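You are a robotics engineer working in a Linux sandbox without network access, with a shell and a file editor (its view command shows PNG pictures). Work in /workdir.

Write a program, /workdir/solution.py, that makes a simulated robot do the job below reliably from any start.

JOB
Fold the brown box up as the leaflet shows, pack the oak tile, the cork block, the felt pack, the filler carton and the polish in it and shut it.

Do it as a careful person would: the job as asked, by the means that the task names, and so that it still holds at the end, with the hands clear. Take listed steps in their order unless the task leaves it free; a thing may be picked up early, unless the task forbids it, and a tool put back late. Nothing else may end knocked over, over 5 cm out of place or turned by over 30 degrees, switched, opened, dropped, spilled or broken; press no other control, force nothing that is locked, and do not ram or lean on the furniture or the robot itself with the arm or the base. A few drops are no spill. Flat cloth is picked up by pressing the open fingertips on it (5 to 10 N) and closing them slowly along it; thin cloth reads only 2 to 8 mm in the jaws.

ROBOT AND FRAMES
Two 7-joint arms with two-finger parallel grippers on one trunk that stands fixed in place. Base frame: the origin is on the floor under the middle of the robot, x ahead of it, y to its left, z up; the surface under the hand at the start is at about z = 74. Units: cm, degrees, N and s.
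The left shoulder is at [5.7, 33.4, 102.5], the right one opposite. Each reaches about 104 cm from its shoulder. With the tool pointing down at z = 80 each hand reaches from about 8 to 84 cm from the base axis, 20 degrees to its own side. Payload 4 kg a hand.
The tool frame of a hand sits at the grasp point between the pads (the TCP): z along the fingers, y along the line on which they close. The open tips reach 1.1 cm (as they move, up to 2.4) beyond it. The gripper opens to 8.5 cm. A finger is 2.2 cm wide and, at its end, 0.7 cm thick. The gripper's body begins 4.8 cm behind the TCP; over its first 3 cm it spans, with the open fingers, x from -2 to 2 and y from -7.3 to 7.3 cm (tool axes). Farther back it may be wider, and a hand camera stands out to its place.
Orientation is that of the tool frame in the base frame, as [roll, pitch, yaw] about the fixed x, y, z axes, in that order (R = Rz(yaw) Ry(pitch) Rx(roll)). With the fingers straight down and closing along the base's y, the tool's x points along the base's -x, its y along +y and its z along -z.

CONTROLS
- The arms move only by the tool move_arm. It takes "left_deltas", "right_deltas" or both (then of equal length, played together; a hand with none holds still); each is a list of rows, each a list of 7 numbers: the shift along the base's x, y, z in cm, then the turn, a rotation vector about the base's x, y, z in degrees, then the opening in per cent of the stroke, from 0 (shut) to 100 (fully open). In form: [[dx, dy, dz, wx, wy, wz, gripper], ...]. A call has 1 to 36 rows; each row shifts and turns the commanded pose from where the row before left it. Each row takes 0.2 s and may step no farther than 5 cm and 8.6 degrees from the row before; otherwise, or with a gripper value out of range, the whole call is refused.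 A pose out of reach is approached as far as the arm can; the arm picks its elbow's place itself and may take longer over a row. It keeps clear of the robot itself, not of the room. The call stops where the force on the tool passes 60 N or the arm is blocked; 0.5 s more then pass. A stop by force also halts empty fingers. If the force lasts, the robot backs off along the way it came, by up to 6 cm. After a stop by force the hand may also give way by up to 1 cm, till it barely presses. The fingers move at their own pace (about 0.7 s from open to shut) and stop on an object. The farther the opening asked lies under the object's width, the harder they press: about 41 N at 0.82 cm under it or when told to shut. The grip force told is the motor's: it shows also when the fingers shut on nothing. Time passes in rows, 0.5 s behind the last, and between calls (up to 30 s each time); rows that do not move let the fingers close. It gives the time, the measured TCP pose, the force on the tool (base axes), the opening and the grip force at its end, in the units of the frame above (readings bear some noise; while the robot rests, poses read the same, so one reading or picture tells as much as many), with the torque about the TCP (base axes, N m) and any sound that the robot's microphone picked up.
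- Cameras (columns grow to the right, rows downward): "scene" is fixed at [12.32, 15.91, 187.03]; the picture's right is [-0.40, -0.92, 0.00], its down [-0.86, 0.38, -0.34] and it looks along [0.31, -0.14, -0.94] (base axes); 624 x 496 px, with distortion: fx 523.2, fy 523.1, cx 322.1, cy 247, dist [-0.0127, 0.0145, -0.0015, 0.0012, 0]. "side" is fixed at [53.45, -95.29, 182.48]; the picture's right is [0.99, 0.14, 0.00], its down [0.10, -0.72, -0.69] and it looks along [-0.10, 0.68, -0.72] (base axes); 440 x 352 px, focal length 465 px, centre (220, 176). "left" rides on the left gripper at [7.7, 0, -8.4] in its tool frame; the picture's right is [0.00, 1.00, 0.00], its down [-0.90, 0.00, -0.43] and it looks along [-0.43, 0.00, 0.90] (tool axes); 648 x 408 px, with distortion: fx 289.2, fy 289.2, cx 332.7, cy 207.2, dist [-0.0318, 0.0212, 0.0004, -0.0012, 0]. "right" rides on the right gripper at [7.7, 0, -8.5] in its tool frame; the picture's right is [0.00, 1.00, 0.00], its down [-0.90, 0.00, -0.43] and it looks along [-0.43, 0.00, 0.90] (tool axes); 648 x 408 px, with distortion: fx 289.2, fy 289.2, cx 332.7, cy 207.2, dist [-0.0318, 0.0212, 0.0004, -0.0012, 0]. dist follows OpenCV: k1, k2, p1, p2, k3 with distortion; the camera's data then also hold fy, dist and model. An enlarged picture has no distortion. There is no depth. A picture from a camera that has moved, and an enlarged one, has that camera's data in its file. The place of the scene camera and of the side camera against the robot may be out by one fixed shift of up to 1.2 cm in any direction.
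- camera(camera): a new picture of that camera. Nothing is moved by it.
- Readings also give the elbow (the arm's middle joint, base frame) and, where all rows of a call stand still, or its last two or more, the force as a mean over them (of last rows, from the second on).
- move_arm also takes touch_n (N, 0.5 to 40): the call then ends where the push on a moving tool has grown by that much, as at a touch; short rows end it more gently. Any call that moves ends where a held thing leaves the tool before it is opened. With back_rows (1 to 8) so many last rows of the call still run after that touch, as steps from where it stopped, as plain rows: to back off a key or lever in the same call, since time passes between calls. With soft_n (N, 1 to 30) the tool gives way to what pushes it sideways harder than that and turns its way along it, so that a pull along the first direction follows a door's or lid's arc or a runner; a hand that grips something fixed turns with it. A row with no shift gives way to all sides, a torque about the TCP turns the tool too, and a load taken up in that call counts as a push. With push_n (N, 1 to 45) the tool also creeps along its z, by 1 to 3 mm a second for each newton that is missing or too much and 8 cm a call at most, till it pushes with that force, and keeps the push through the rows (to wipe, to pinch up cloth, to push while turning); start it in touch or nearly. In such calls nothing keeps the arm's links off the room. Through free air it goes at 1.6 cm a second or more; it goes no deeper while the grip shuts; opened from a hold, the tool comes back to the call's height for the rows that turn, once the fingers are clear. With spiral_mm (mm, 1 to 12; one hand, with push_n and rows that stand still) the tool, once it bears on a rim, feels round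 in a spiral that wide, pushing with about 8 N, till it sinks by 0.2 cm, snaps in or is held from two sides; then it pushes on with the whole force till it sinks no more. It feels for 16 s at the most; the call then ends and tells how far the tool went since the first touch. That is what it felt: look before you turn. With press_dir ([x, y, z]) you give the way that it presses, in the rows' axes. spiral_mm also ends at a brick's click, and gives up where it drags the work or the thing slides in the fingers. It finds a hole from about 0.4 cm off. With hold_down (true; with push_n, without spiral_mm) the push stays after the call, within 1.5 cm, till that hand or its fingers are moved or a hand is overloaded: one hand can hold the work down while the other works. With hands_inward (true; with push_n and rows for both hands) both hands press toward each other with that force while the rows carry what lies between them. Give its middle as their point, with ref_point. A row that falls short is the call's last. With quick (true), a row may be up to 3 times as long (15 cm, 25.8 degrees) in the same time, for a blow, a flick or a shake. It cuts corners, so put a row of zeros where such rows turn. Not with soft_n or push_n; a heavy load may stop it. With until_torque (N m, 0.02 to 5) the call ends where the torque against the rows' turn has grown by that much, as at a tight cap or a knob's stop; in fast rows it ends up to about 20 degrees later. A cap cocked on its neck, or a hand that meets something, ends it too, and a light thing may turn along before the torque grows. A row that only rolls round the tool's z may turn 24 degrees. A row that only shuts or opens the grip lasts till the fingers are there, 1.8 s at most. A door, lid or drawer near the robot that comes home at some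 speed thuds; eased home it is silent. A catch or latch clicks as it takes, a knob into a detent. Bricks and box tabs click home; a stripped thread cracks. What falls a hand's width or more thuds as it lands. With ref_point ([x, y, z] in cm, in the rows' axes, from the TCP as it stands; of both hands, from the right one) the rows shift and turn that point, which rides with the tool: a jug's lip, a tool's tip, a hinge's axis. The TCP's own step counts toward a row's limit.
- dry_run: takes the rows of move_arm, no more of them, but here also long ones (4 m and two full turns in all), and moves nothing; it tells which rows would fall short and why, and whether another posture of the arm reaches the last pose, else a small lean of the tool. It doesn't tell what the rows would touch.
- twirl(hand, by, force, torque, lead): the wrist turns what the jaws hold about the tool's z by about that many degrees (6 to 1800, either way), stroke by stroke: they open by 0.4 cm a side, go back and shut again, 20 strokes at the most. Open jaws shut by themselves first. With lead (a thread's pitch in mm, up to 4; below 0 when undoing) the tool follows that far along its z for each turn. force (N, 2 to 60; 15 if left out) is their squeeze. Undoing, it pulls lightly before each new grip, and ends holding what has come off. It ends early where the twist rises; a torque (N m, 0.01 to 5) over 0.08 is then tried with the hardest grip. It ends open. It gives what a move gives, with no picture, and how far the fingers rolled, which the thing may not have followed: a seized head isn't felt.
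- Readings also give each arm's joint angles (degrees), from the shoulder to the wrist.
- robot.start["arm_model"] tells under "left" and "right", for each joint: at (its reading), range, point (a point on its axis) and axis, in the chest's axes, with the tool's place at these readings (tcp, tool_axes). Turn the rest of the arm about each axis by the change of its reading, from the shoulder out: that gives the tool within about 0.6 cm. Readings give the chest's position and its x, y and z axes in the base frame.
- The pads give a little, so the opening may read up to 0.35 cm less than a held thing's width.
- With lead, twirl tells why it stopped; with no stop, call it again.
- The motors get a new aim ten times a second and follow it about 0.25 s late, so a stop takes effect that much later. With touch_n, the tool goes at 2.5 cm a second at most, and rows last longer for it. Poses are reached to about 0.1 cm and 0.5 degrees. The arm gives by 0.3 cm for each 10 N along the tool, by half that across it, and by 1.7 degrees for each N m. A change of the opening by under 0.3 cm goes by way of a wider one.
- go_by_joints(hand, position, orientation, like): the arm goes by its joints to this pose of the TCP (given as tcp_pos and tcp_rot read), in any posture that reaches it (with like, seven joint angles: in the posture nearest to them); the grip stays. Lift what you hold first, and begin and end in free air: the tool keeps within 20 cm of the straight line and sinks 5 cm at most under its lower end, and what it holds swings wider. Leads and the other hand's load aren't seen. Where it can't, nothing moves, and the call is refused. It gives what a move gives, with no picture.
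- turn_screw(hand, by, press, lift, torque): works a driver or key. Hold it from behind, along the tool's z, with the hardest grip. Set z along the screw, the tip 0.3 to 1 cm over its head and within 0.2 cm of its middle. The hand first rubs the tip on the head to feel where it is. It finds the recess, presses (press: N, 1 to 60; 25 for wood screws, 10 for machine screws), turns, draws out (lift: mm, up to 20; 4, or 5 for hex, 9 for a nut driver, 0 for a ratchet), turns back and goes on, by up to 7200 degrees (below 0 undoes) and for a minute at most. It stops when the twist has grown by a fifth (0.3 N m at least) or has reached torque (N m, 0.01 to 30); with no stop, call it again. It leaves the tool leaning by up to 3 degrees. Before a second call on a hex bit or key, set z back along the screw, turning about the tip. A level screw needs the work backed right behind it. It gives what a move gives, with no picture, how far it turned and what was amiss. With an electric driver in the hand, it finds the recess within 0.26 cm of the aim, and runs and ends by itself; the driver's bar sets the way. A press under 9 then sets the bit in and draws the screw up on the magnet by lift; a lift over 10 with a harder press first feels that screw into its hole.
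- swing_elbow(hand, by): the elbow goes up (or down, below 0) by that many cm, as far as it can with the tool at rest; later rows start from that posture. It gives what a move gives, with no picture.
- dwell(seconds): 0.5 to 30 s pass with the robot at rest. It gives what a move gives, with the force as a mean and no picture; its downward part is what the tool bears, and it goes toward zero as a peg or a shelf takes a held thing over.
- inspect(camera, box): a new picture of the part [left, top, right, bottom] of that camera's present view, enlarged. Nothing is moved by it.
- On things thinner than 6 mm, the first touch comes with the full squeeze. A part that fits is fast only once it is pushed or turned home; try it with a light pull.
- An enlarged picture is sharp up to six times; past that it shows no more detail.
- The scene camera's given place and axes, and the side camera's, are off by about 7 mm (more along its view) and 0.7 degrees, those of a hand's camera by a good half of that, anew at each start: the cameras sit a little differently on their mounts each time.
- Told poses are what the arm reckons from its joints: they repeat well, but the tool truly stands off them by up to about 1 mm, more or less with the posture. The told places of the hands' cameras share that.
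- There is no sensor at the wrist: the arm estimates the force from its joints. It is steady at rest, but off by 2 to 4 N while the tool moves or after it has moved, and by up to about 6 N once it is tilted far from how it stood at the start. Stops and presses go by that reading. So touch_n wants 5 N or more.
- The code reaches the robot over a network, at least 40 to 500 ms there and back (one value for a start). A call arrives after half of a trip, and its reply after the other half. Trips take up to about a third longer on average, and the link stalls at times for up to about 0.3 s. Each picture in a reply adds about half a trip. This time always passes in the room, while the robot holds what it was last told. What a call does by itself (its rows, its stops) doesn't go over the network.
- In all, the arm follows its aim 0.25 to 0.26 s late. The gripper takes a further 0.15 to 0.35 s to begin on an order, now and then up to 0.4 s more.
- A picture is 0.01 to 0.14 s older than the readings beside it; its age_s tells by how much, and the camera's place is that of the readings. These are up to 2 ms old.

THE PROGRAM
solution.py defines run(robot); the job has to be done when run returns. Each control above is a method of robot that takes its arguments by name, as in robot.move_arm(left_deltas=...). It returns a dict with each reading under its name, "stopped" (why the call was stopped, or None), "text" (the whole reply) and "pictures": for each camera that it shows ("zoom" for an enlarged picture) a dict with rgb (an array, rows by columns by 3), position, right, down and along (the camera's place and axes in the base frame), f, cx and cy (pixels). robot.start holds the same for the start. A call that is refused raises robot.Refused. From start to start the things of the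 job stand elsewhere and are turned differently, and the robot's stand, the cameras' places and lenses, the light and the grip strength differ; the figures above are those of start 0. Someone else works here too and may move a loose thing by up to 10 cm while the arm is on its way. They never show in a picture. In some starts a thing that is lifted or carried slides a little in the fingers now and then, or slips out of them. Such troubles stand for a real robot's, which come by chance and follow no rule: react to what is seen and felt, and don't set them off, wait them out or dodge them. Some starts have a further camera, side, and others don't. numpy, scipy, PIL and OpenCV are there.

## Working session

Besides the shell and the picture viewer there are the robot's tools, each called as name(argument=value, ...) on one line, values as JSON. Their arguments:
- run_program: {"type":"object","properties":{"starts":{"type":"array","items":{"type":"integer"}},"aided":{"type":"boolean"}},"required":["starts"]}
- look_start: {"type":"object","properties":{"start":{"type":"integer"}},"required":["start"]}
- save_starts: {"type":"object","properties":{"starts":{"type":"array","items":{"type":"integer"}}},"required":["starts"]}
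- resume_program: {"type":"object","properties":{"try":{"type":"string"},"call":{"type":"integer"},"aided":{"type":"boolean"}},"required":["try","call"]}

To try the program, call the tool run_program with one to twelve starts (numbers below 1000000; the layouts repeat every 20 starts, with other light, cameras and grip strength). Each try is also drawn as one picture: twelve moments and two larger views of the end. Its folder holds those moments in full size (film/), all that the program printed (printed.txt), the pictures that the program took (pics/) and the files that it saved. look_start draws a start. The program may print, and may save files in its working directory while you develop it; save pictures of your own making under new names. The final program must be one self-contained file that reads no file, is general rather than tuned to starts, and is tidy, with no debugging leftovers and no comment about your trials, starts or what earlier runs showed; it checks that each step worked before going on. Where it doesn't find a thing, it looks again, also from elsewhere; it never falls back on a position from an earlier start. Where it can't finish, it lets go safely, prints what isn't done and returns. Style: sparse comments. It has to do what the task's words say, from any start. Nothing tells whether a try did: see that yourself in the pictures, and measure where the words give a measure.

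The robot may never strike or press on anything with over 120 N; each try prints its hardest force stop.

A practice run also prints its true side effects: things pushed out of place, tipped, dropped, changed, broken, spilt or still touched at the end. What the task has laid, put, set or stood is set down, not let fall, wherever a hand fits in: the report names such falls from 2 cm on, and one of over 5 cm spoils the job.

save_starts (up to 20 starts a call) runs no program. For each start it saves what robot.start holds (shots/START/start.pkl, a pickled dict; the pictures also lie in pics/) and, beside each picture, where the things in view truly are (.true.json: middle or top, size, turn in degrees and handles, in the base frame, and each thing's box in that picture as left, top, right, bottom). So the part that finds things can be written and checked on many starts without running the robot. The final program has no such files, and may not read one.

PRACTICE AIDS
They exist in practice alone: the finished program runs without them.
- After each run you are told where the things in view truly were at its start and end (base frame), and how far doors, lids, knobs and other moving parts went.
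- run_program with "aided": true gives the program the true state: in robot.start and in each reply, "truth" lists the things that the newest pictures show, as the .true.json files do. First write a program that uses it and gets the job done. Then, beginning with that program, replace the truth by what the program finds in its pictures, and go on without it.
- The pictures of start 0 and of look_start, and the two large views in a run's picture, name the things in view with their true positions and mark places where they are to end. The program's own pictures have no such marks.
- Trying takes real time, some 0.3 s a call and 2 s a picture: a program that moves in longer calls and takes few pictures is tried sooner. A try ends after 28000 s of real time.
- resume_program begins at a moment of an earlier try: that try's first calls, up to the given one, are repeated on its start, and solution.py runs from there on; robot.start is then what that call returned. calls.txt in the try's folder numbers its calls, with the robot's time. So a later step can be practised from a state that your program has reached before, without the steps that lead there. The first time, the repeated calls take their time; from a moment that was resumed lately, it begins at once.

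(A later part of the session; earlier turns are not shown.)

View /workdir/my/m.png

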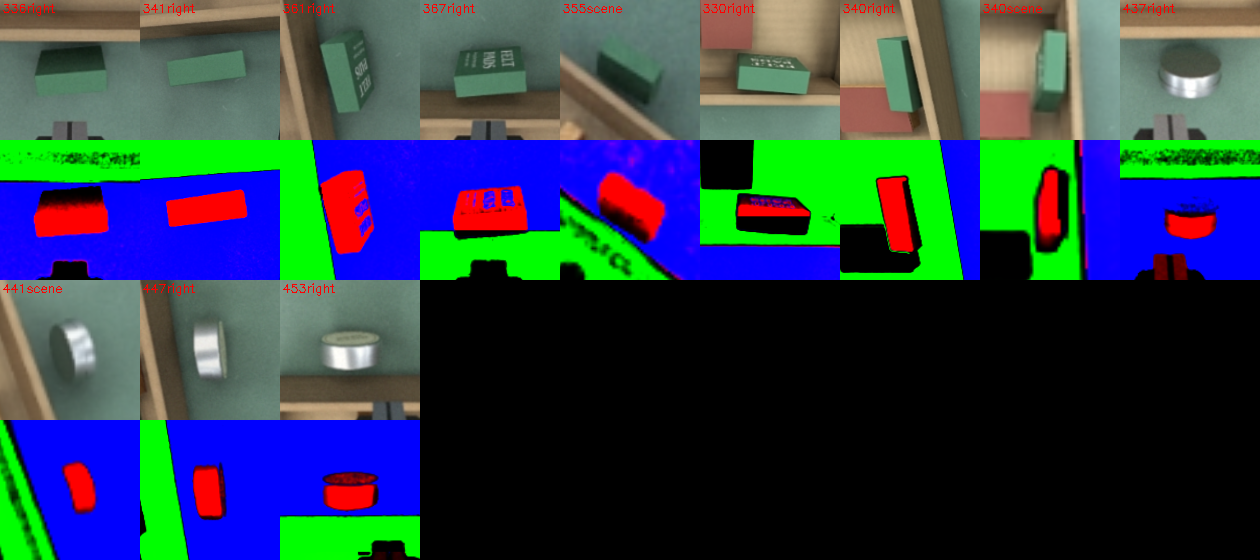

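```bash
cd /workdir && ls && wc -l geo.py vis.py rig.py plan.py job.py && cat geo.py && cat mk.py && cat fall.sh && cat rep.py
```

```text
dev.py
extra.py
fake.py
fall.sh
fitk.py
fks.py
geo.py
job.py
last.py
lifts.py
looks.pkl
looks.py
mk.py
mont.py
my
pics
plan.py
rep.py
rig.py
runs
saved.pkl
shots
solution.py
start0
util.py
vis.py
  188 geo.py
  254 vis.py
  232 rig.py
  289 plan.py
  495 job.py
 1458 total
from collections import namedtuple
from contextlib import suppress
from functools import cached_property, partial
from itertools import product

import cv2
import numpy as np
from scipy.optimize import least_squares
from scipy.spatial import cKDTree
from scipy.spatial.transform import Rotation as Rot

HANDS = ('left', 'right')
OTHER = {'left': 'right', 'right': 'left'}
OUTWARD = {'left': 1.0, 'right': -1.0}
TABLE = 74.0

# The box's frame lies on the table under the middle of its floor: U leads away from the robot, V toward the lid.
U, V, UP = np.eye(3)
SIDES = {-1: 'near', 1: 'far'}
CARD = 0.3
SIDE_U, WING_U = 10.15, 9.7
EAR_V, WALL_V, LID_V, FLAP_V, INNER_EDGE = 10.32, 10.66, 15.55, 35.85, 20.9
WALL, LID, WING, FLAP = 4.9, 20.3, 4.1, 3.95


class Trouble(Exception):
    pass


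class Slip(Trouble):
    pass


def turn(vec):
    return Rot.from_rotvec(np.asarray(vec, float), degrees=True).as_matrix()


def rotvec(R):
    return Rot.from_matrix(R).as_rotvec(degrees=True)


def unit(v):
    return np.asarray(v, float) / (np.linalg.norm(v, axis=-1, keepdims=True) + 1e-12)


def dot(a, b):
    return (a * b).sum(-1)


def excess(value, limit):
    return np.maximum(0, value - limit)


def at_height(point, z):
    return np.append(point[:2], z)


def rotvec_between(a, b):
    axis = np.cross(a, b)
    size = np.linalg.norm(axis)
    return axis * np.degrees(np.arctan2(size, a @ b)) / max(size, 1e-12)


def cos(deg):
    return np.cos(np.radians(deg))


def sin(deg):
    return np.sin(np.radians(deg))


def heading(deg):
    return np.array([cos(deg), sin(deg), 0.0])


def bearing(v):
    return np.degrees(np.arctan2(v[1], v[0]))


def wrap(deg, period=360):
    return (deg + period / 2) % period - period / 2


def grid(*axes):
    return np.stack(np.meshgrid(*axes, indexing='ij'), -1).reshape(-1, len(axes)).astype(float)


def placed(points, pose):
    """Points of a thing in the base frame, at a pose (x, y, yaw) on the table or at an array of poses."""
    x, y, yaw = np.moveaxis(np.asarray(pose, float), -1, 0)[..., None]
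    u, v, z = np.moveaxis(np.asarray(points, float), -1, 0)
    c, s = cos(yaw), sin(yaw)
    return np.stack([x + c * u - s * v, y + s * u + c * v, TABLE + z + 0 * x], -1)


def propped(points, lie):
    """Points of a thing in a lie (its tilt about its length, its tilt about its width, its level) or in an array of lies."""
    return points @ turn(lie * [-1, -1, 0]) + lie[..., None, :] * UP


def differ(a, b, limits):
    return bool(np.any(np.abs(a - b) > limits))


def mirrored(*half):
    return list(half) + [(-u, v) for u, v in half[::-1]]


# Each panel: its parent, the way outward from its crease, the crease's place along that way, and its flat outline.
PANELS = {
    'floor': (None, V, 0.0, mirrored((SIDE_U, -WALL_V), (SIDE_U, WALL_V))),
    'front wall': ('floor', -V, WALL_V, mirrored((10.3, -WALL_V), (10.3, -15.54))),
    'wall top': ('front wall', -V, 15.54, mirrored((10.3, -15.54), (10.3, -16.24))),
    'inner wall': ('wall top', -V, 16.24, mirrored((9.9, -16.24), (9.57, -INNER_EDGE), (7.3, -INNER_EDGE), (7.1, -21.2),
                                                   (4.2, -21.2), (4.0, -INNER_EDGE))),
    'back wall': ('floor', V, WALL_V, mirrored((SIDE_U, WALL_V), (SIDE_U, LID_V))),
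    'lid': ('back wall', V, LID_V, mirrored((WING_U, LID_V), (WING_U, FLAP_V))),
    'flap': ('lid', V, FLAP_V, mirrored((9.2, FLAP_V), (8.05, FLAP_V + FLAP))),
    **{f'{name} {part}': (parent, out, crease, [(side * u, v) for u, v in outline])
       for side, name in SIDES.items() for part, parent, out, crease, outline in (
           ('side', 'floor', side * U, SIDE_U, [(SIDE_U, -EAR_V), (15.07, -EAR_V), (15.07, EAR_V), (SIDE_U, EAR_V)]),
           ('front ear', name + ' side', -V, EAR_V, [(10.55, -EAR_V), (14.9, -EAR_V), (14.9, -14.25), (13.9, -16.3),
                                                     (10.55, -16.3)]),
           ('back ear', name + ' side', V, EAR_V, [(10.55, EAR_V), (14.9, EAR_V), (14.9, 13.9), (13.9, 15.9),
                                                   (10.55, 15.9)]),
           ('wing', 'lid', side * U, WING_U, [(WING_U, 16.2), (10.7, 16.3), (12.0, 17.5), (13.0, 19.0), (13.8, 20.6),
                                              (13.8, 33.45), (WING_U, 35.1)]))},
}
LOCKED = {'front wall': 90, 'wall top': 95, 'inner wall': 85,
          **{f'{name} {part}': 90 for name in SIDES.values() for part in ('side', 'front ear')}}


def rim(outline, spacing=0.8):
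    """Points along an outline, and the way outward at each."""
    corners = np.array([(u, v, 0.0) for u, v in outline])
    ahead = np.roll(corners, -1, 0)
    sense = np.sign(np.cross(corners, ahead)[:, 2].sum())
    points, normals = [], []
    for a, b in zip(corners, ahead):
        count = round(np.linalg.norm(b - a) / spacing)
        points += [a + (b - a) * (k + 0.5) / count for k in range(count)]
        normals += [sense * np.cross(unit(b - a), UP)] * count
    return np.array(points), np.array(normals)


def field(outline, spacing=2.5):
    """Points along an outline and spread over what it encloses."""
    low, high = np.min(outline, 0), np.max(outline, 0)
    inner = grid(*[np.arange(a + 1.5, b - 1, spacing) for a, b in zip(low, high)], [0])
    return np.vstack([rim(outline, 1.2)[0], inner])


RIMS = {name: rim(panel[3]) for name, panel in PANELS.items()}
FIELDS = {name: field(panel[3]) for name, panel in PANELS.items()}
SLABS = {name: np.array([(u, v, z) for u, v in [*panel[3], *RIMS[name][0][:, :2]] for z in (-CARD / 2, CARD / 2)])
         for name, panel in PANELS.items()}


def frames(bends):
    """The turn and the shift that take each panel's middle plane from the flat blank to its folded place."""
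    found = {None: (np.eye(3), CARD / 2 * UP)}
    for name, (parent, out, crease, _) in PANELS.items():
        R, t = found[parent]
        bent = R @ turn(bends[name] * np.cross(out, UP))
        found[name] = bent, t + crease * (R - bent) @ out
    del found[None]
    return found


def folded(parts, bends):
    return [parts[name] @ R.T + t for name, (R, t) in frames(bends).items()]


# The things to pack, in their order: length, width and height, and a place in the box (u, v, heading of the length).
SIZES = {'oak tile': (7.5, 4.4, 1.8), 'cork block': (6.8, 4.2, 1.9), 'felt pack': (5.4, 5.4, 1.8),
         'filler carton': (8.0, 3.0, 1.7), 'polish': (5.3, 5.3, 1.9)}
SLOTS = {'oak tile': (-4.4, 4.1, 0), 'cork block': (0.0, -3.4, 90), 'felt pack': (-5.55, -3.2, 0),
         'filler carton': (4.2, 4.5, 0), 'polish': (5.55, -3.2, 0)}
ROUND = 'polish'
LEAFLET = grid(np.linspace(0, 1, 14) ** 1.5, np.linspace(-1, 1, 44)) @ [[15.7, 0, 25.5], [0, 21.5, 0]]
CIRCLE = np.array([heading(a) for a in range(0, 360, 15)])
SQUARE = np.array([turn(a * UP) @ [1, s, 0] for a in (0, 90, 180, 270) for s in np.linspace(-0.85, 0.85, 6)])


def top_rim(name, size, *outsets):
    """Points round a thing's top face, that far outside its edge."""
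    ring = CIRCLE if name == ROUND else SQUARE
    return np.vstack([ring * (np.array(size) / 2 + outset) for outset in outsets]) + size[2] * UP
# usage: mk.py final | mk.py LAST [run-prefix FIRST]   (extra.py is appended if present)
import sys,glob,pickle,base64,os
src=''.join(open(f).read() for f in ('geo.py','vis.py','rig.py','plan.py','job.py'))
if sys.argv[1]!='final':
    state,n,first='',0,0
    if len(sys.argv)>2:
        run=sorted(glob.glob(f'runs/{sys.argv[2]}*'))[-1]; first=int(sys.argv[3])
        n,s=pickle.load(open(glob.glob(run+'/**/saved.pkl',recursive=True)[0],'rb'))[first]
        state=base64.b64encode(s).decode(); print('resume',run,n)
    src+=f'\nSTATE={state!r}\nCALL0={n}\nFIRST={first}\nLAST={sys.argv[1]}\n'+open('dev.py').read()+(open('extra.py').read() if os.path.exists('extra.py') else '')
compile(src,'solution.py','exec'); open('solution.py','w').write(src)
# [RETRY=1] fall.sh [cost limit]: stand-in on all 20 layouts, two at a time
rm -f my/fk/*.txt; python3 mk.py 99
seq 0 19 | xargs -P2 -n10 sh -c 'd=$(mktemp -d -p /workdir/my); ln -s /workdir/shots /workdir/my $d; cd $d; python3 /workdir/fake.py "$@" 2>&1; rm $d/*; rmdir $d' _ | grep "DONE\|Error" | sed 's/DONE.*/DONE/' | sort | uniq -c
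python3 fks.py ${1:-70} | cut -c1-100 | head -${2:-40}
def rep(path,*pairs):
    s=open(path).read()
    for a,b in zip(pairs[::2],pairs[1::2]):
        assert s.count(a)==1,(s.count(a),a)
        s=s.replace(a,b)
    open(path,'w').write(s)
```

```bash
cd /workdir && cat vis.py
```

```text
# Tints run between two ends, as print or shade mixes in. The cork block's underside is dark red.
TINTS = [('oak tile', (-0.02, 0.11, 0.2), (0.0, 0.08, -0.05)),
         ('cork block', (0.09, -0.15, 0.05), (0.11, -0.18, -0.2)),
         ('cork block', (0.41, 0.11, -0.6), (0.37, 0.05, -0.85)),
         ('felt pack', (-0.58, -0.04, -0.25), (-0.28, 0.11, 0.22)),
         ('filler carton', (0.65, 0.09, -0.65), (0.2, 0.15, 0.0)),
         ('polish', (-0.11, 0.14, 0.45), (-0.07, 0.03, 0.1)),
         ('card', (0.0, 0.0, 0.1), (0.03, -0.05, -1.2)),
         ('table', (-0.36, 0.14, -0.1), (-0.34, 0.08, -1.2)),
         ('metal', (-0.15, 0.24, 0.3), (-0.15, 0.24, -0.15)),
         ('grey', (-0.15, 0.23, -0.35), (-0.15, 0.2, -2.0))]
TO_TINT, BLACK = np.float32([[1, 0, 0], [-1, -1, 1], [0, 1, 0]]), 4
TINT_SPREAD = np.array([0.04, 0.035, 0.2], np.float32)
TABLE_TINT = np.array([-0.35, 0.13, -0.2])
CAMERA_LEEWAY = np.array([0.7, 0.7, 1.5, 0.7, 0.7, 0.7])


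class View:
    """A picture. Its tint is log(R/G), log(B/G) and log G, each less that of the card."""

    def __init__(self, camera, picture, offsets):
        self.camera, self.offsets = camera, offsets
        self.position = np.array(picture['position'], float)
        self.axes = np.array([picture[key] for key in ('right', 'down', 'along')], float).T
        self.focal = np.array([picture['f'], picture.get('fy') or picture['f']])
        self.centre = np.array([picture['cx'], picture['cy']])
        self.lens = np.zeros(5) if picture.get('dist') is None else picture['dist']
        tint = np.log(cv2.GaussianBlur(np.asarray(picture['rgb'], np.float32), (0, 0), 0.7) + BLACK) @ TO_TINT
        some = tint[::4, ::4][tint[::4, ::4, 2] > 4.2]
        green, warm = -some[:, 0] - some[:, 1], some[:, 0] - some[:, 1]
        table, card = some[(green > 0.17) & (warm < 0.03)] - TABLE_TINT, some[warm > 0.14]
        sample = table if len(table) > min(800, len(card)) else card
        self.card_tint = np.median(sample if len(sample) else tint.reshape(-1, 3), 0).astype(np.float32)
        self.tint = tint - self.card_tint
        red, blue, light = cv2.split(self.tint)
        self.table = ((red < -0.25) & (light > -1.2)).astype(np.float32)
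        self.card = ((red > -0.08) & (red < 0.3) & (blue < 0.06) & (light > -1.5)).astype(np.float32)
        self.white = ((np.abs(red + 0.12) < 0.07) & (blue > 0.1) & (light > -0.15)).astype(np.float32)

    @cached_property
    def likeness(self):
        """For each of TINTS, how much each pixel looks like it rather than like the others, from 0 to 1."""
        nearness = {}
        for name, *ends in TINTS:
            clipped = np.minimum((ends + self.card_tint) @ np.linalg.inv(TO_TINT), np.log(255 + BLACK)) @ TO_TINT
            a, b = np.float32(clipped - self.card_tint) / TINT_SPREAD
            off = self.tint / TINT_SPREAD - a
            off -= np.clip(off @ (b - a) / max((b - a) @ (b - a), 0.01), 0, 1)[..., None] * (b - a)
            nearness[name] = nearness.get(name, 0) + np.exp(-2 * np.linalg.norm(off, axis=2))
        total = sum(nearness.values()) + np.float32(0.001)
        return {name: np.minimum(1, 1.4 * near / total) for name, near in nearness.items()}

    def project(self, points, offset=None):
        offset = self.offsets[self.camera] if offset is None else offset
        seen = ((points - self.position) @ self.axes - offset[:3]) @ turn(offset[3:])
        x, y = np.moveaxis(np.clip(seen[..., :2] / np.maximum(seen[..., 2:], 0.5), -3, 3), -1, 0)
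        k1, k2, p1, p2, k3 = self.lens
        r2 = np.minimum(x * x + y * y, 2.2)
        scale = 1 + r2 * (k1 + r2 * (k2 + r2 * k3))
        bent = [x * scale + 2 * p1 * x * y + p2 * (r2 + 2 * x * x), y * scale + 2 * p2 * x * y + p1 * (r2 + 2 * y * y)]
        return np.stack(bent, -1) * self.focal + self.centre

    def read(self, image, points):
        return pick(image, self.project(points))

    def trust(self, pose):
        steepness = unit(self.position - at_height(pose, TABLE))[2]
        return np.interp(steepness, [0.3, 0.6, 0.9], [0.5, 0.85, 1]) * (1.15 if self.camera in HANDS else 0.9)

    def cover(self, bodies):
        """The pixels that convex bodies cover, each given by points on it."""
        mask = np.zeros(self.card.shape, np.uint8)
        for points in bodies:
            seen = (points - self.position) @ self.axes
            points = points[np.abs(seen[:, :2]).max(1) < 3 * seen[:, 2]]
            if len(points) > 2:
                cv2.fillConvexPoly(mask, cv2.convexHull(np.int32(8 * self.project(points))), 1, shift=3)
        return mask.astype(np.float32)

    def silhouette(self, pose, bends):
        return self.cover(placed(points, pose) for points in folded(SLABS, bends))

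    def edges(self, pose, bends, span):
        """Finds where card gives way to table within span cm of the box's outline.

        Gives the flat points, the pixels found for them, the normals in the picture and a weight (0 where none was found).
        """
        flat, points, tangents, normals = {}, [], [], []
        for name, (R, t) in frames(bends).items():
            p, n = RIMS[name]
            spin = turn(pose[2] * UP) @ R
            sight = (self.position - placed(p @ R.T + t, pose)) @ spin
            flat[name] = p - CARD / 2 * np.sign(sight[:, 2:] * (sight * n).sum(1, keepdims=True)) * UP
            points.append(placed(flat[name] @ R.T + t, pose))
            tangents.append(np.cross(n, UP) @ spin.T)
            normals.append(n @ spin.T)
        points = np.vstack(points)
        pixels = self.project(points)
        normal = (self.project(points + 0.1 * np.vstack(tangents)) - pixels)[:, ::-1] * [1, -1]
        normal *= np.sign((normal * (self.project(points + 0.1 * np.vstack(normals)) - pixels)).sum(1, keepdims=True))
        normal /= np.linalg.norm(normal, axis=1, keepdims=True) + 1e-9
        scale = self.focal[0] / np.maximum((points - self.position) @ self.axes[:, 2], 8)
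        steps = np.arange(-30, 31)
        across = pixels[:, None] + steps[:, None] * normal[:, None]
        red = pick(self.tint[..., 0] + 0.17, across) - 0.17
        card, table = pick(self.card, across) > 0.9, pick(self.table, across) > 0.9
        near = np.abs(steps[3:-3]) <= 1 + span * scale[:, None]
        fall = (red[:, 2:-4] - red[:, 4:-2]) * card[:, :-6] * table[:, 6:] * near
        best = fall.argmax(1)
        window = np.take_along_axis(red, best[:, None] + np.arange(7), 1)
        share = np.clip((window - window[:, -1:]) / np.maximum(window[:, :1] - window[:, -1:], 0.1), 0, 1)
        covered = pick(self.silhouette(pose, bends), pixels[:, None] + [[2], [4]] * normal[:, None]).max(1)
        found = (fall.max(1) > 0.06) & (covered < 0.5)
        return flat, pixels + (steps[best] - 0.8 + share.sum(1))[:, None] * normal, normal, found / (0.4 + 0.05 * scale)


def pick(image, pixels):
    flat = np.ascontiguousarray(pixels, np.float32).reshape(-1, pixels.shape[-2], 2)
    parts = [cv2.remap(image, flat[k:k + 30000], None, cv2.INTER_LINEAR) for k in range(0, len(flat), 30000)]
    return np.concatenate(parts).reshape(pixels.shape[:-1] + image.shape[2:])


def search(score, pose, span, step, finest=0.1):
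    """The pose with the highest score within span of a pose, on ever finer grids."""
    span, step = np.array(span, float), np.array(step, float)
    while True:
        poses = pose + grid(*[np.arange(-round(a / b), round(a / b) + 1) * b for a, b in zip(span, step)])
        scores = np.concatenate([score(poses[k:k + 2000]) for k in range(0, len(poses), 2000)])
        pose = poses[scores.argmax()]
        if step[0] <= finest:
            return pose, scores.max()
        span, step = step, step / 3


def locate_box(views, pose, bends, span):
    """A coarse pose: the one at which the panels cover most card and least table."""
    points = np.vstack(folded({name: p - 0.5 * n for name, (p, n) in RIMS.items()}, bends))[::4]
    images = [view.card - 2 * view.table for view in views]
    return search(lambda poses: sum(view.read(image, placed(points, poses)).mean(1) for view, image in zip(views, images)),
                  pose, span, (2.5, 2.5, 7.5), 0.3)[0]


def locate_bend(views, pose, bends, name):
    """A panel's coarse bend: the one, near to that expected, at which the box covers most card and least table."""
    middle = placed(folded(SLABS, bends)[list(PANELS).index(name)], pose).mean(0)
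    weights = [(np.linalg.norm(middle - view.position) / view.focal[0]) ** 2 * (1 if view.camera in HANDS else 0.4)
               for view in views]
    images = [(view.card - view.table) * np.float32(weight) for view, weight in zip(views, weights)]

    def area(bend):
        return sum((view.silhouette(pose, {**bends, name: bend}) * image).sum() for view, image in zip(views, images))
    least = -60.0 if name.endswith(' ear') else 0.0
    return max(np.arange(least, 115, 6), key=lambda bend: area(bend) - min(0.3 * abs(bend - bends[name]), 3))


def fit_box(views, pose, bends, fast=(), calibrate=False):
    """Fits the outline, and if asked the cameras' offsets. Gives the pose, the bends and the number of edge points."""
    slack, bends = [name for name, bend in bends.items() if bend and name not in fast], dict(bends)
    offsets = views[0].offsets
    cameras = sorted({view.camera for view in views}) if calibrate else []
    prior = np.concatenate([pose, [bends[name] for name in slack], np.zeros(6 * len(cameras))])
    leeway = np.concatenate([[1, 1, 2], [4] * len(slack)] + [CAMERA_LEEWAY * (0.55 if c in HANDS else 1) for c in cameras])

    def unpack(x):
        bends.update(zip(slack, x[3:]))
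        offsets.update(zip(cameras, x[3 + len(slack):].reshape(-1, 6).copy()))
        return x[:3]

    def misses(x):
        pose = unpack(x)
        where = frames(bends)
        parts = []
        for view, (flat, pixels, normal, weight) in zip(views, found):
            used = weight > 0
            points = np.vstack([flat[name] @ R.T + t for name, (R, t) in where.items()])[used]
            miss = dot(view.project(placed(points, pose)) - pixels[used], normal[used]) * weight[used]
            parts.append(0.4 * miss / (1 + miss ** 2) ** 0.3)
        return np.concatenate(parts + [(x - prior) / leeway])
    x = np.concatenate([prior[:3 + len(slack)]] + [offsets[c] for c in cameras])
    for span in (2.5, 1.2, 0.5, 0.25):
        found = [view.edges(unpack(x), bends, span) for view in views]
        result = least_squares(misses, x, x_scale=leeway, max_nfev=8)
        x = result.x
    return unpack(x), bends, sum(np.count_nonzero(edge[3]) for edge in found)


def locate_leaflet(views, box_pose):
    """The leaflet's pose: white paper above its foot, bare table before the foot and beside it."""
    paper = LEAFLET[::5] * [0.94, 0.96, 0.94] + [0.3, 0, 0.5]
    foot, before = grid([0.4], np.linspace(-20.5, 20.5, 40), [0.65]), grid([-0.6], np.linspace(-21, 21, 40), [0])
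    beside = grid(np.linspace(0, 0.4, 8), [-1, 1]) @ [[15.7, 0, 25.5], [0, 22.5, 0]]

    def score(poses):
        return sum(weight * view.read(view.white, placed(points, poses)).mean(1) for view in views
                   for weight, points in ((1, paper), (1, foot), (-1, before), (-0.5, beside)))
    return search(score, np.append(placed([[24, 0, 0]], box_pose)[0, :2], box_pose[2]), (12, 21, 30), (1, 3, 3), 0.2)[0]


def fitness(view, own, name, size, poses, lie, every=1):
    """How well a thing fits its own pixels at each of the poses, up to 1."""
    def read(image, outsets, down=0.0):
        return view.read(image, placed(propped(top_rim(name, size, *outsets)[::every] - down * UP, lie), poses))
    table, ground = view.likeness['table'], view.likeness['table'] + view.likeness['card']
    inner = read(own, (-0.15, -0.45, -1.0)).mean(1) - read(table, [-1.0], size[2]).mean(1)
    spill = np.minimum(*[read(own, (0.15, 0.45), down) for down in (0, size[2])]).mean(1)
    free = np.maximum(*[read(ground, [1.2], down) for down in (0, size[2])]).mean(1)
    return (inner - spill) * np.minimum(1, 1.6 * free)


def locate_thing(view, own, name, size, pose, span, level):
    """The pose, at that level and within span cm of a pose, at which a thing fits best, and its fitness."""
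    score, turns = partial(fitness, view, own, name, size, lie=level * UP), name != ROUND
    found = search(partial(score, every=5), pose, (span, span, 90 * turns), (1.2, 1.2, 30), 1.2)[0]
    found = search(partial(score, every=2), found, (2.4, 2.4, 90 * turns), (0.6, 0.6, 10), 0.6)[0]
    found, best = search(score, found, (0.6, 0.6, 9 * turns), (0.2, 0.2, 3), 0.05)
    found[2] = pose[2] + wrap(found[2] - pose[2], 90 if size[0] == size[1] else 180)
    return found, best


def locate_fallen(sights, name, size, top, yaw, eye):
    """Fits a thing's level and tilt too, by a random search that starts along the line from an eye through its top.

    Each sight is a view with its pixels of the thing and of the ground. Gives the pose, the lie and the area explained.
    """
    ring, shares = top_rim(name, size, 0), np.arange(0.1, 1, 0.2)
    outward = np.cross(np.roll(ring, -1, 0) - np.roll(ring, 1, 0), UP) / (2 * len(shares))
    skin = np.vstack([ring * [s, s, 1] for s in shares] + [ring * [1, 1, s] for s in shares])
    patches = np.vstack([s * np.outer(dot(ring, outward), UP) for s in shares] + [size[2] * outward] * len(shares))
    # A shaded side may look like the ground, so only the top loses by covering it.
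    worth = np.repeat([[1, -1], [0.8, 0]], len(skin) // 2, 0) / np.prod(SIZES[name][:2])
    ranges = [np.linalg.norm(view.position - top) for view, _, _ in sights]
    images = [cv2.GaussianBlur(np.dstack(pixels), (0, 0), 0.28 * view.focal[0] / far)
              for (view, *pixels), far in zip(sights, ranges)]

    def score(tries):
        poses, lies = tries[:, :3], tries[:, 3:]
        points, ends = (placed(propped(p, lies), poses) for p in (skin, skin + patches))
        foot, tilt = propped(ring * [1, 1, 0], lies)[..., 2].min(1), np.linalg.norm(lies[:, :2], axis=1)
        total = -0.015 * foot - excess(0, foot) - 0.003 * tilt - 0.05 * excess(tilt, 35)
        for (view, _, _), image, far in zip(sights, images, ranges):
            rays = view.position - points
            areas = excess(dot(ends - points, rays), 0) * far ** 2 / dot(rays, rays) ** 1.5
            total += excess(dot(areas, dot(view.read(image, points), worth)), 0) * (1 if view.camera in HANDS else 0.5)
        return total
    random, ray = np.random.default_rng(0), (eye - top) / (eye - top)[2]
    tries = random.normal([*top[:2], yaw, 0, 0, 0], [0.7, 0.7, 10 * (name != ROUND), 15, 15, 0], (2000, 6))
    tries[:, 5] = random.exponential(2, len(tries))
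    tries[:, :2] += np.outer(TABLE + tries[:, 5] + size[2] - top[2], ray[:2])
    for _ in range(12):
        best = tries[np.argsort(-score(tries))[:30]]
        tries = random.multivariate_normal(best.mean(0), 1.5 * np.cov(best.T), 300)
    return best[0, :3], best[0, 3:], score(best)[0]
```

```bash
cd /workdir && cat plan.py
```

```text
Thing = namedtuple('Thing', 'pose size lie')
Sighting = namedtuple('Sighting', 'fitness merit thing')
Option = namedtuple('Option', 'cost poses detail', defaults=[None])
Route = namedtuple('Route', 'cost way swivels spheres touchy')
Choice = namedtuple('Choice', 'cost hand poses detail swivel spheres room')


class Bench(Rig):
    """Keeps track of what is on the table, and finds ways for the arms among it."""

    def __init__(self, robot):
        super().__init__(robot)
        self.offsets = {camera: np.zeros(6) for camera in robot.start['pictures']}
        self.views = [View(camera, picture, self.offsets) for camera, picture in robot.start['pictures'].items()]
        self.former_views = []
        self.bends = dict.fromkeys(PANELS, 0.0)
        self.fast = set()
        self.things = {}
        self.in_sight, self.astray, self.never_seen = set(), set(), set(SIZES)
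        self.leaflet = None
        self.chosen, self.failed = (), []

    def take_views(self):
        self.former_views = self.views
        self.views = [View(camera, self.call('camera', camera=camera)['pictures'][camera], self.offsets)
                      for camera in self.offsets]

    def find_box(self, span=(12.5, 12.5, 37.5)):
        """Tells whether the box is in the pictures."""
        guess = locate_box(self.views, self.pose, self.bends, span)
        guesses = [self.pose] + [guess] * differ(guess, self.pose, (1.2, 1.2, 3))
        fits = [fit_box(self.views, guess, self.bends, self.fast) for guess in guesses]
        pose, bends, count = max(fits, key=lambda fit: fit[2])
        if count > 50:
            self.pose, self.bends = pose, bends
        return count > 50

    def pixels(self, view, *kinds):
        """The pixels that look like one of the kinds, off the leaflet and the upright panels."""
        panels = [placed(SLABS[name] @ R.T + t, self.pose)
                  for name, (R, t) in frames(self.bends).items() if abs(R[2, 2]) < 0.7]
        covered = view.cover([placed(LEAFLET[LEAFLET[:, 2] > 2], self.leaflet)] + panels)
        return np.minimum(sum(view.likeness[kind] for kind in kinds), 1 - covered)

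    def flat_sightings(self, name, known, span):
        for view in self.views:
            own, level = self.pixels(view, name), 0
            pose, score = locate_thing(view, own, name, known.size, known.pose, span, level)
            u, v, _ = self.to_box(pose)
            if abs(u) < SIDE_U and -WALL_V < v < FLAP_V:
                level = CARD
                pose, score = locate_thing(view, own, name, known.size, pose, 0, level)
            score *= view.trust(pose)
            yield Sighting(score, score, Thing(pose, known.size, level * UP))

    def fallen_sightings(self, name, known, span):
        """A fallen thing may stand on its side or lie aslant on something, and the tin may show its bare base."""
        kinds = [name] + ['metal'] * (name == ROUND)
        sights = [(view, self.pixels(view, *kinds), self.pixels(view, 'table', 'card'))
                  for view in self.views + self.former_views]
        length, width, height = SIZES[name]
        sizes = [SIZES[name]] + [(length, height, width)] * (length > width)
        for (view, own, _), size in product(sights[:len(self.views)], sizes):
            pose, score = locate_thing(view, own, name, size, known.pose, span, known.lie[2])
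            if score > 0.3:
                top = at_height(pose, TABLE + known.lie[2] + size[2])
                pose, lie, area = locate_fallen(sights, name, size, top, pose[2], view.position)
                score = fitness(view, own, name, size, [pose], lie)[0] * view.trust(pose)
                yield Sighting(score, area, Thing(pose, size, lie))

    def find_thing(self, name, span=13):
        known = self.things.get(name, Thing(self.pose, SIZES[name], np.zeros(3)))
        sightings = self.fallen_sightings if name in self.astray else self.flat_sightings
        good = [sighting for sighting in sightings(name, known, span) if sighting.fitness > (0.67 if span > 13 else 0.55)]
        self.in_sight.discard(name)
        if good:
            self.things[name] = max(good, key=lambda sighting: sighting.merit).thing
            self.in_sight.add(name)
            self.never_seen.discard(name)

    def look(self, expected=()):
        """Finds the box, the bends that were worked on and the things anew. Tells whether anything has moved."""
        pose, things = self.pose, dict(self.things)
        self.take_views()
        for _ in range(2 if expected else 1):
            self.bends.update(expected)
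            for name in expected:
                self.bends[name] = locate_bend(self.views, self.pose, self.bends, name)
            if not self.find_box() and not self.find_box((35, 35, 60)):
                raise Trouble('the box is not to be seen')
        for name in things:
            self.find_thing(name)
        for name in sorted(self.never_seen):
            self.find_thing(name, 70)
        return differ(self.pose, pose, (1, 1, 3)) or len(self.things) > len(things) or any(
            differ(new.pose[:2], old.pose[:2], 1.7) or differ(new.lie, old.lie, (20, 20, 1.7)) or new.size != old.size
            for new, old in zip(self.things.values(), things.values()))

    def survey(self):
        """Looks at the blank with the hands turned two ways, which also tells how the cameras sit on their mounts."""
        before = None
        for cam in (90, 0, 90, 0, None):
            if self.find_box((22.5, 35, 45)):
                self.leaflet = locate_leaflet(self.views, self.pose)
                place = fit_box([view for view in self.views if view.camera == 'scene'], self.pose, self.bends)[0]
                if before and not differ(place, before[0], (0.6, 0.6, 1)):
                    self.pose = fit_box(before[1] + self.views, self.pose, self.bends, calibrate=True)[0]
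                    break
                before = place, self.views
            if cam is None:
                raise Trouble('the box blank is not to be found')
            self.go_to_lookouts(cam)
            self.take_views()
        self.leaflet = locate_leaflet(before[1] + self.views, self.pose)
        for views in (before[1], self.views):
            self.views = views
            for name in SIZES:
                self.find_thing(name, 70)

    def seek(self, name):
        """Looks for a lost thing from several places. Tells whether it was found."""
        self.astray.add(name)
        for cam, spread in ((90, 0), (90, 22), (0, 12), (-90, 8)):
            self.go_to_lookouts(cam, spread)
            self.look({'back wall': 30})
            self.find_thing(name, 70)
            if name in self.in_sight:
                return True
        return False

    def top(self, name, *outsets):
        pose, size, lie = self.things[name]
        return placed(propped(top_rim(name, size, *outsets), lie), pose)

    def raised_card(self, panels):
        points = np.vstack([part for name, part in zip(PANELS, folded(FIELDS, self.bends)) if name in panels])
        return placed(points[points[:, 2] > 1], self.pose)

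    def under_lid(self, name, shift=0 * UP):
        apart = self.raised_card(('lid', 'flap'))[:, None] - self.top(name, 0) - self.axes @ shift
        return bool(np.any((np.linalg.norm(apart[..., :2], axis=-1) < 1.2) & (apart[..., 2] > 1.5)))

    def obstacles(self, box=True, but=None):
        """Points in the base frame on the leaflet, the things and, if asked, the box's raised panels."""
        parts = [np.zeros((1, 3))]
        if self.leaflet is not None:
            parts.append(placed(LEAFLET - 0.5 * U, self.leaflet))
        parts += [self.top(name, 0, -1, -2) - down * UP for name in self.things if name != but for down in (0, 1)]
        if box:
            ground = {'back wall', 'lid'} if but in self.astray and not self.under_lid(but) else set()
            parts.append(self.raised_card(set(PANELS) - ground))
        return np.vstack(parts)

    def rank(self, hand, options, obstacles):
        """Weighs each option with each place of the elbow, and sorts them."""
        tips, attitudes, openings = (np.array([[pose[k] for pose in option.poses] for option in options]) for k in range(3))
        tree, choices = cKDTree(obstacles), []
        for swivel, dislike in SWIVELS.items():
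            joints, strain, spheres = self.posture(hand, tips, attitudes, openings, swivel)
            room = (tree.query(spheres[..., :3], distance_upper_bound=8)[0] - spheres[..., 3]).min(-1)
            roll = np.abs(joints[:, 0, 6] - self.reading(hand, 'joint angles')[6])
            wound = np.ptp(joints, axis=1).max(-1) > 300
            costs = (strain + 40 * excess(0.8, room)).max(1) + dislike + 0.03 * roll + 100 * wound
            for tip, A, _ in (choice.poses[0] for choice in self.failed if choice.hand == hand):
                costs += 6 * (np.abs(tips[:, 0] - tip).max(1) < 1) + 6 * (np.abs(attitudes[:, 0] - A).max((1, 2)) < 0.1)
            choices += [Choice(option.cost + cost, hand, option.poses, option.detail, swivel, shape.reshape(-1, 4), least)
                        for option, cost, shape, least in zip(options, costs, spheres, room.min(1))]
        return sorted(choices, key=lambda choice: choice.cost)

    def plan(self, works, helps, obstacles=None):
        """Picks one hand's option from works, and the other's from helps(hand, detail), so that they go together."""
        obstacles = self.obstacles(box=False) if obstacles is None else obstacles
        least, best, helpers = np.inf, None, {}
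        for hand, options in works.items():
            for work in self.rank(hand, options, obstacles)[:30]:
                if work.cost > least:
                    break
                key = hand, str(work.detail)
                if key not in helpers:
                    helpers[key] = self.rank(OTHER[hand], helps(OTHER[hand], work.detail), self.obstacles())
                for helper in helpers[key]:
                    if work.cost + helper.cost > least:
                        break
                    room = gap(work.spheres, helper.spheres)
                    cost = work.cost + helper.cost + 15 * excess(3, room) + excess(7, room)
                    if cost < least:
                        least, best = cost, (work, helper)
        return best

    def plan_alone(self, works, obstacles):
        return self.plan(works, lambda hand, _: self.lookouts(hand), obstacles)

    @staticmethod
    def lookouts(hand, cam=90, spread=0):
        """Places over the hand's own end of the box."""
        out = OUTWARD[hand]
        return [Option(0.3 * (abs(u) + v), [(np.array([u, 6 + out * (16 + spread + v), 18.0]), attitude(-out * cam), 0)])
                for u in (6, 0, -6, -12) for v in (0, 8, 16)]

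    def route(self, hand, goal, roll, count, bulge, obstacles):
        """A way that bulges aside and clears the obstacles. It is touchy if a straying elbow would straighten the wrist."""
        share = np.linspace(0, 1, count)[:, None]
        p, A = self.aimed(hand), self.att(hand)
        tips = p + share * (goal.tip - p) + np.sqrt(sin(180 * share).clip(0)) * bulge
        attitudes = turn(share * rotvec_between(A[:, 2], goal.attitude[:, 2])) @ A @ turn(share * roll * UP)
        swivels = np.linspace(self.swivel(hand), goal.swivel, count)
        widest = max(goal.opening, self.opening[hand])
        spheres = self.posture(hand, tips, attitudes, widest, swivels)[2][:, :len(HAND_SHAPE) - 3, None]
        near = np.linalg.norm(spheres[..., :2] - obstacles[:, :2], axis=-1) < spheres[..., 3] + 4
        need = tips[:, 2] + (near * (obstacles[:, 2] + 2 + spheres[..., 3] - spheres[..., 2])).max((1, 2))
        raised = np.where(need > tips[:, 2], need, 0)
        tips[:, 2] = np.max([need, np.append(raised[1:], 0), np.append(0, raised[:-1])], 0)
        _, strain, spheres = self.posture(hand, tips, attitudes, goal.opening, swivels)
        cost = strain.max() + 0.3 * np.linalg.norm(bulge) + 0.3 * tips[:, 2].max()
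        bend = min(self.posture(hand, tips, attitudes, 0, swivels + stray)[0][:, 5].min() for stray in (-30, -15, 15, 30))
        way = [(tip, A, goal.opening) for tip, A in zip(tips, attitudes)] + [goal.tip]
        return Route(cost, way, swivels, spheres[1:-1], bend < 18)

    def travel(self, goals):
        rolls, count = {}, 4
        for hand, goal in goals.items():
            A = self.att(hand)
            tilt = rotvec_between(A[:, 2], goal.attitude[:, 2])
            roll = bearing(goal.attitude[:, 0] @ turn(tilt) @ A)
            wanted = OUTWARD[hand] * (self.posture(hand, *goal)[0][6] - self.reading(hand, 'joint angles')[6])
            rolls[hand] = roll + 360 * round((wanted - roll) / 360)
            rows = max(np.linalg.norm([*tilt, rolls[hand]]) / 8.2, np.linalg.norm(goal.tip - self.aimed(hand)) / 3.5)
            count = max(count, int(rows) + 2)
        obstacles = self.obstacles()
        routes = [[self.route(hand, goals[hand], rolls[hand], count, np.array([u, OUTWARD[hand] * v, 0]), obstacles)
                   for u, v in ((0, 0), (0, 8), (-8, 0), (8, 0), (-8, 10), (0, 18))] for hand in HANDS]
        pairs = list(product(*routes))
        left, right = pairs[np.argmin([a.cost + b.cost + 10 * excess(4, gap(a.spheres, b.spheres)) for a, b in pairs])]
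        stride = 5 if left.touchy or right.touchy else count + 1
        for end in range(stride, count + 1 + stride, stride):
            self.move({'left': left.way[end - stride:end], 'right': right.way[end - stride:end]}, step=4.8)
            for hand, route in zip(HANDS, (left, right)):
                self.set_elbow(hand, route.swivels[min(end, count - 1)])
                self.settle(hand)

    def reach(self, goals):
        """Takes both hands to their goals through free air."""
        self.rise()
        for hand in HANDS:
            self.settle(hand)
            joints = self.reading(hand, 'joint angles')
            if joints[5] < 0 or (joints[1] < 0 and abs(joints[0]) > 45):
                self.rise([hand], 24)
                self.unwind(hand)
        self.travel(goals)

    def settle(self, hand):
        """In free air, takes the hand's measured pose for its aim if the two have come apart."""
        (p, R), (q, S) = self.aim[hand], self.measured(hand)
        if np.linalg.norm(p - q) > 0.5 or np.linalg.norm(rotvec(R @ S.T)) > 2:
            self.aim[hand] = q, S

    def go_to(self, choices):
        self.chosen = choices
        self.reach({choice.hand: Goal(*choice.poses[0], choice.swivel) for choice in choices})

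    def go_to_lookouts(self, *how):
        self.go_to(self.plan({'left': self.lookouts('left', *how)}, lambda hand, _: self.lookouts(hand, *how)))

    def take_places(self, plan):
        """Goes to the first poses of what plan() picks and looks; plans anew if something was moved meanwhile."""
        for _ in range(4):
            choices = plan()
            self.go_to(choices)
            if not self.look():
                return choices
        raise Trouble('things keep moving')

    def let_go(self):
        """Sets down or frees whatever the hands hold, and lifts them off the work, the one that holds it down last."""
        for hand in sorted(HANDS, key=lambda hand: -self.tip(hand)[2] - 5 * self.reading(hand, 'width')):
            try:
                if self.grips(hand):
                    width = self.reading(hand, 'width')
                    if width > 1.4:
                        with suppress(Trouble):
                            self.move({hand: [at_height(self.tip(hand), -1)]}, step=0.5, touch_n=8)
                    self.move({hand: [(self.tip(hand), None, width + 1.2)]}, rest=4)
                self.move({hand: [self.tip(hand), self.tip(hand) - 3 * self.att(hand)[:, 2]]})
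                self.rise([hand])
            except Trouble as trouble:
                print(f'The {hand} hand did not get clear: {trouble}')
```

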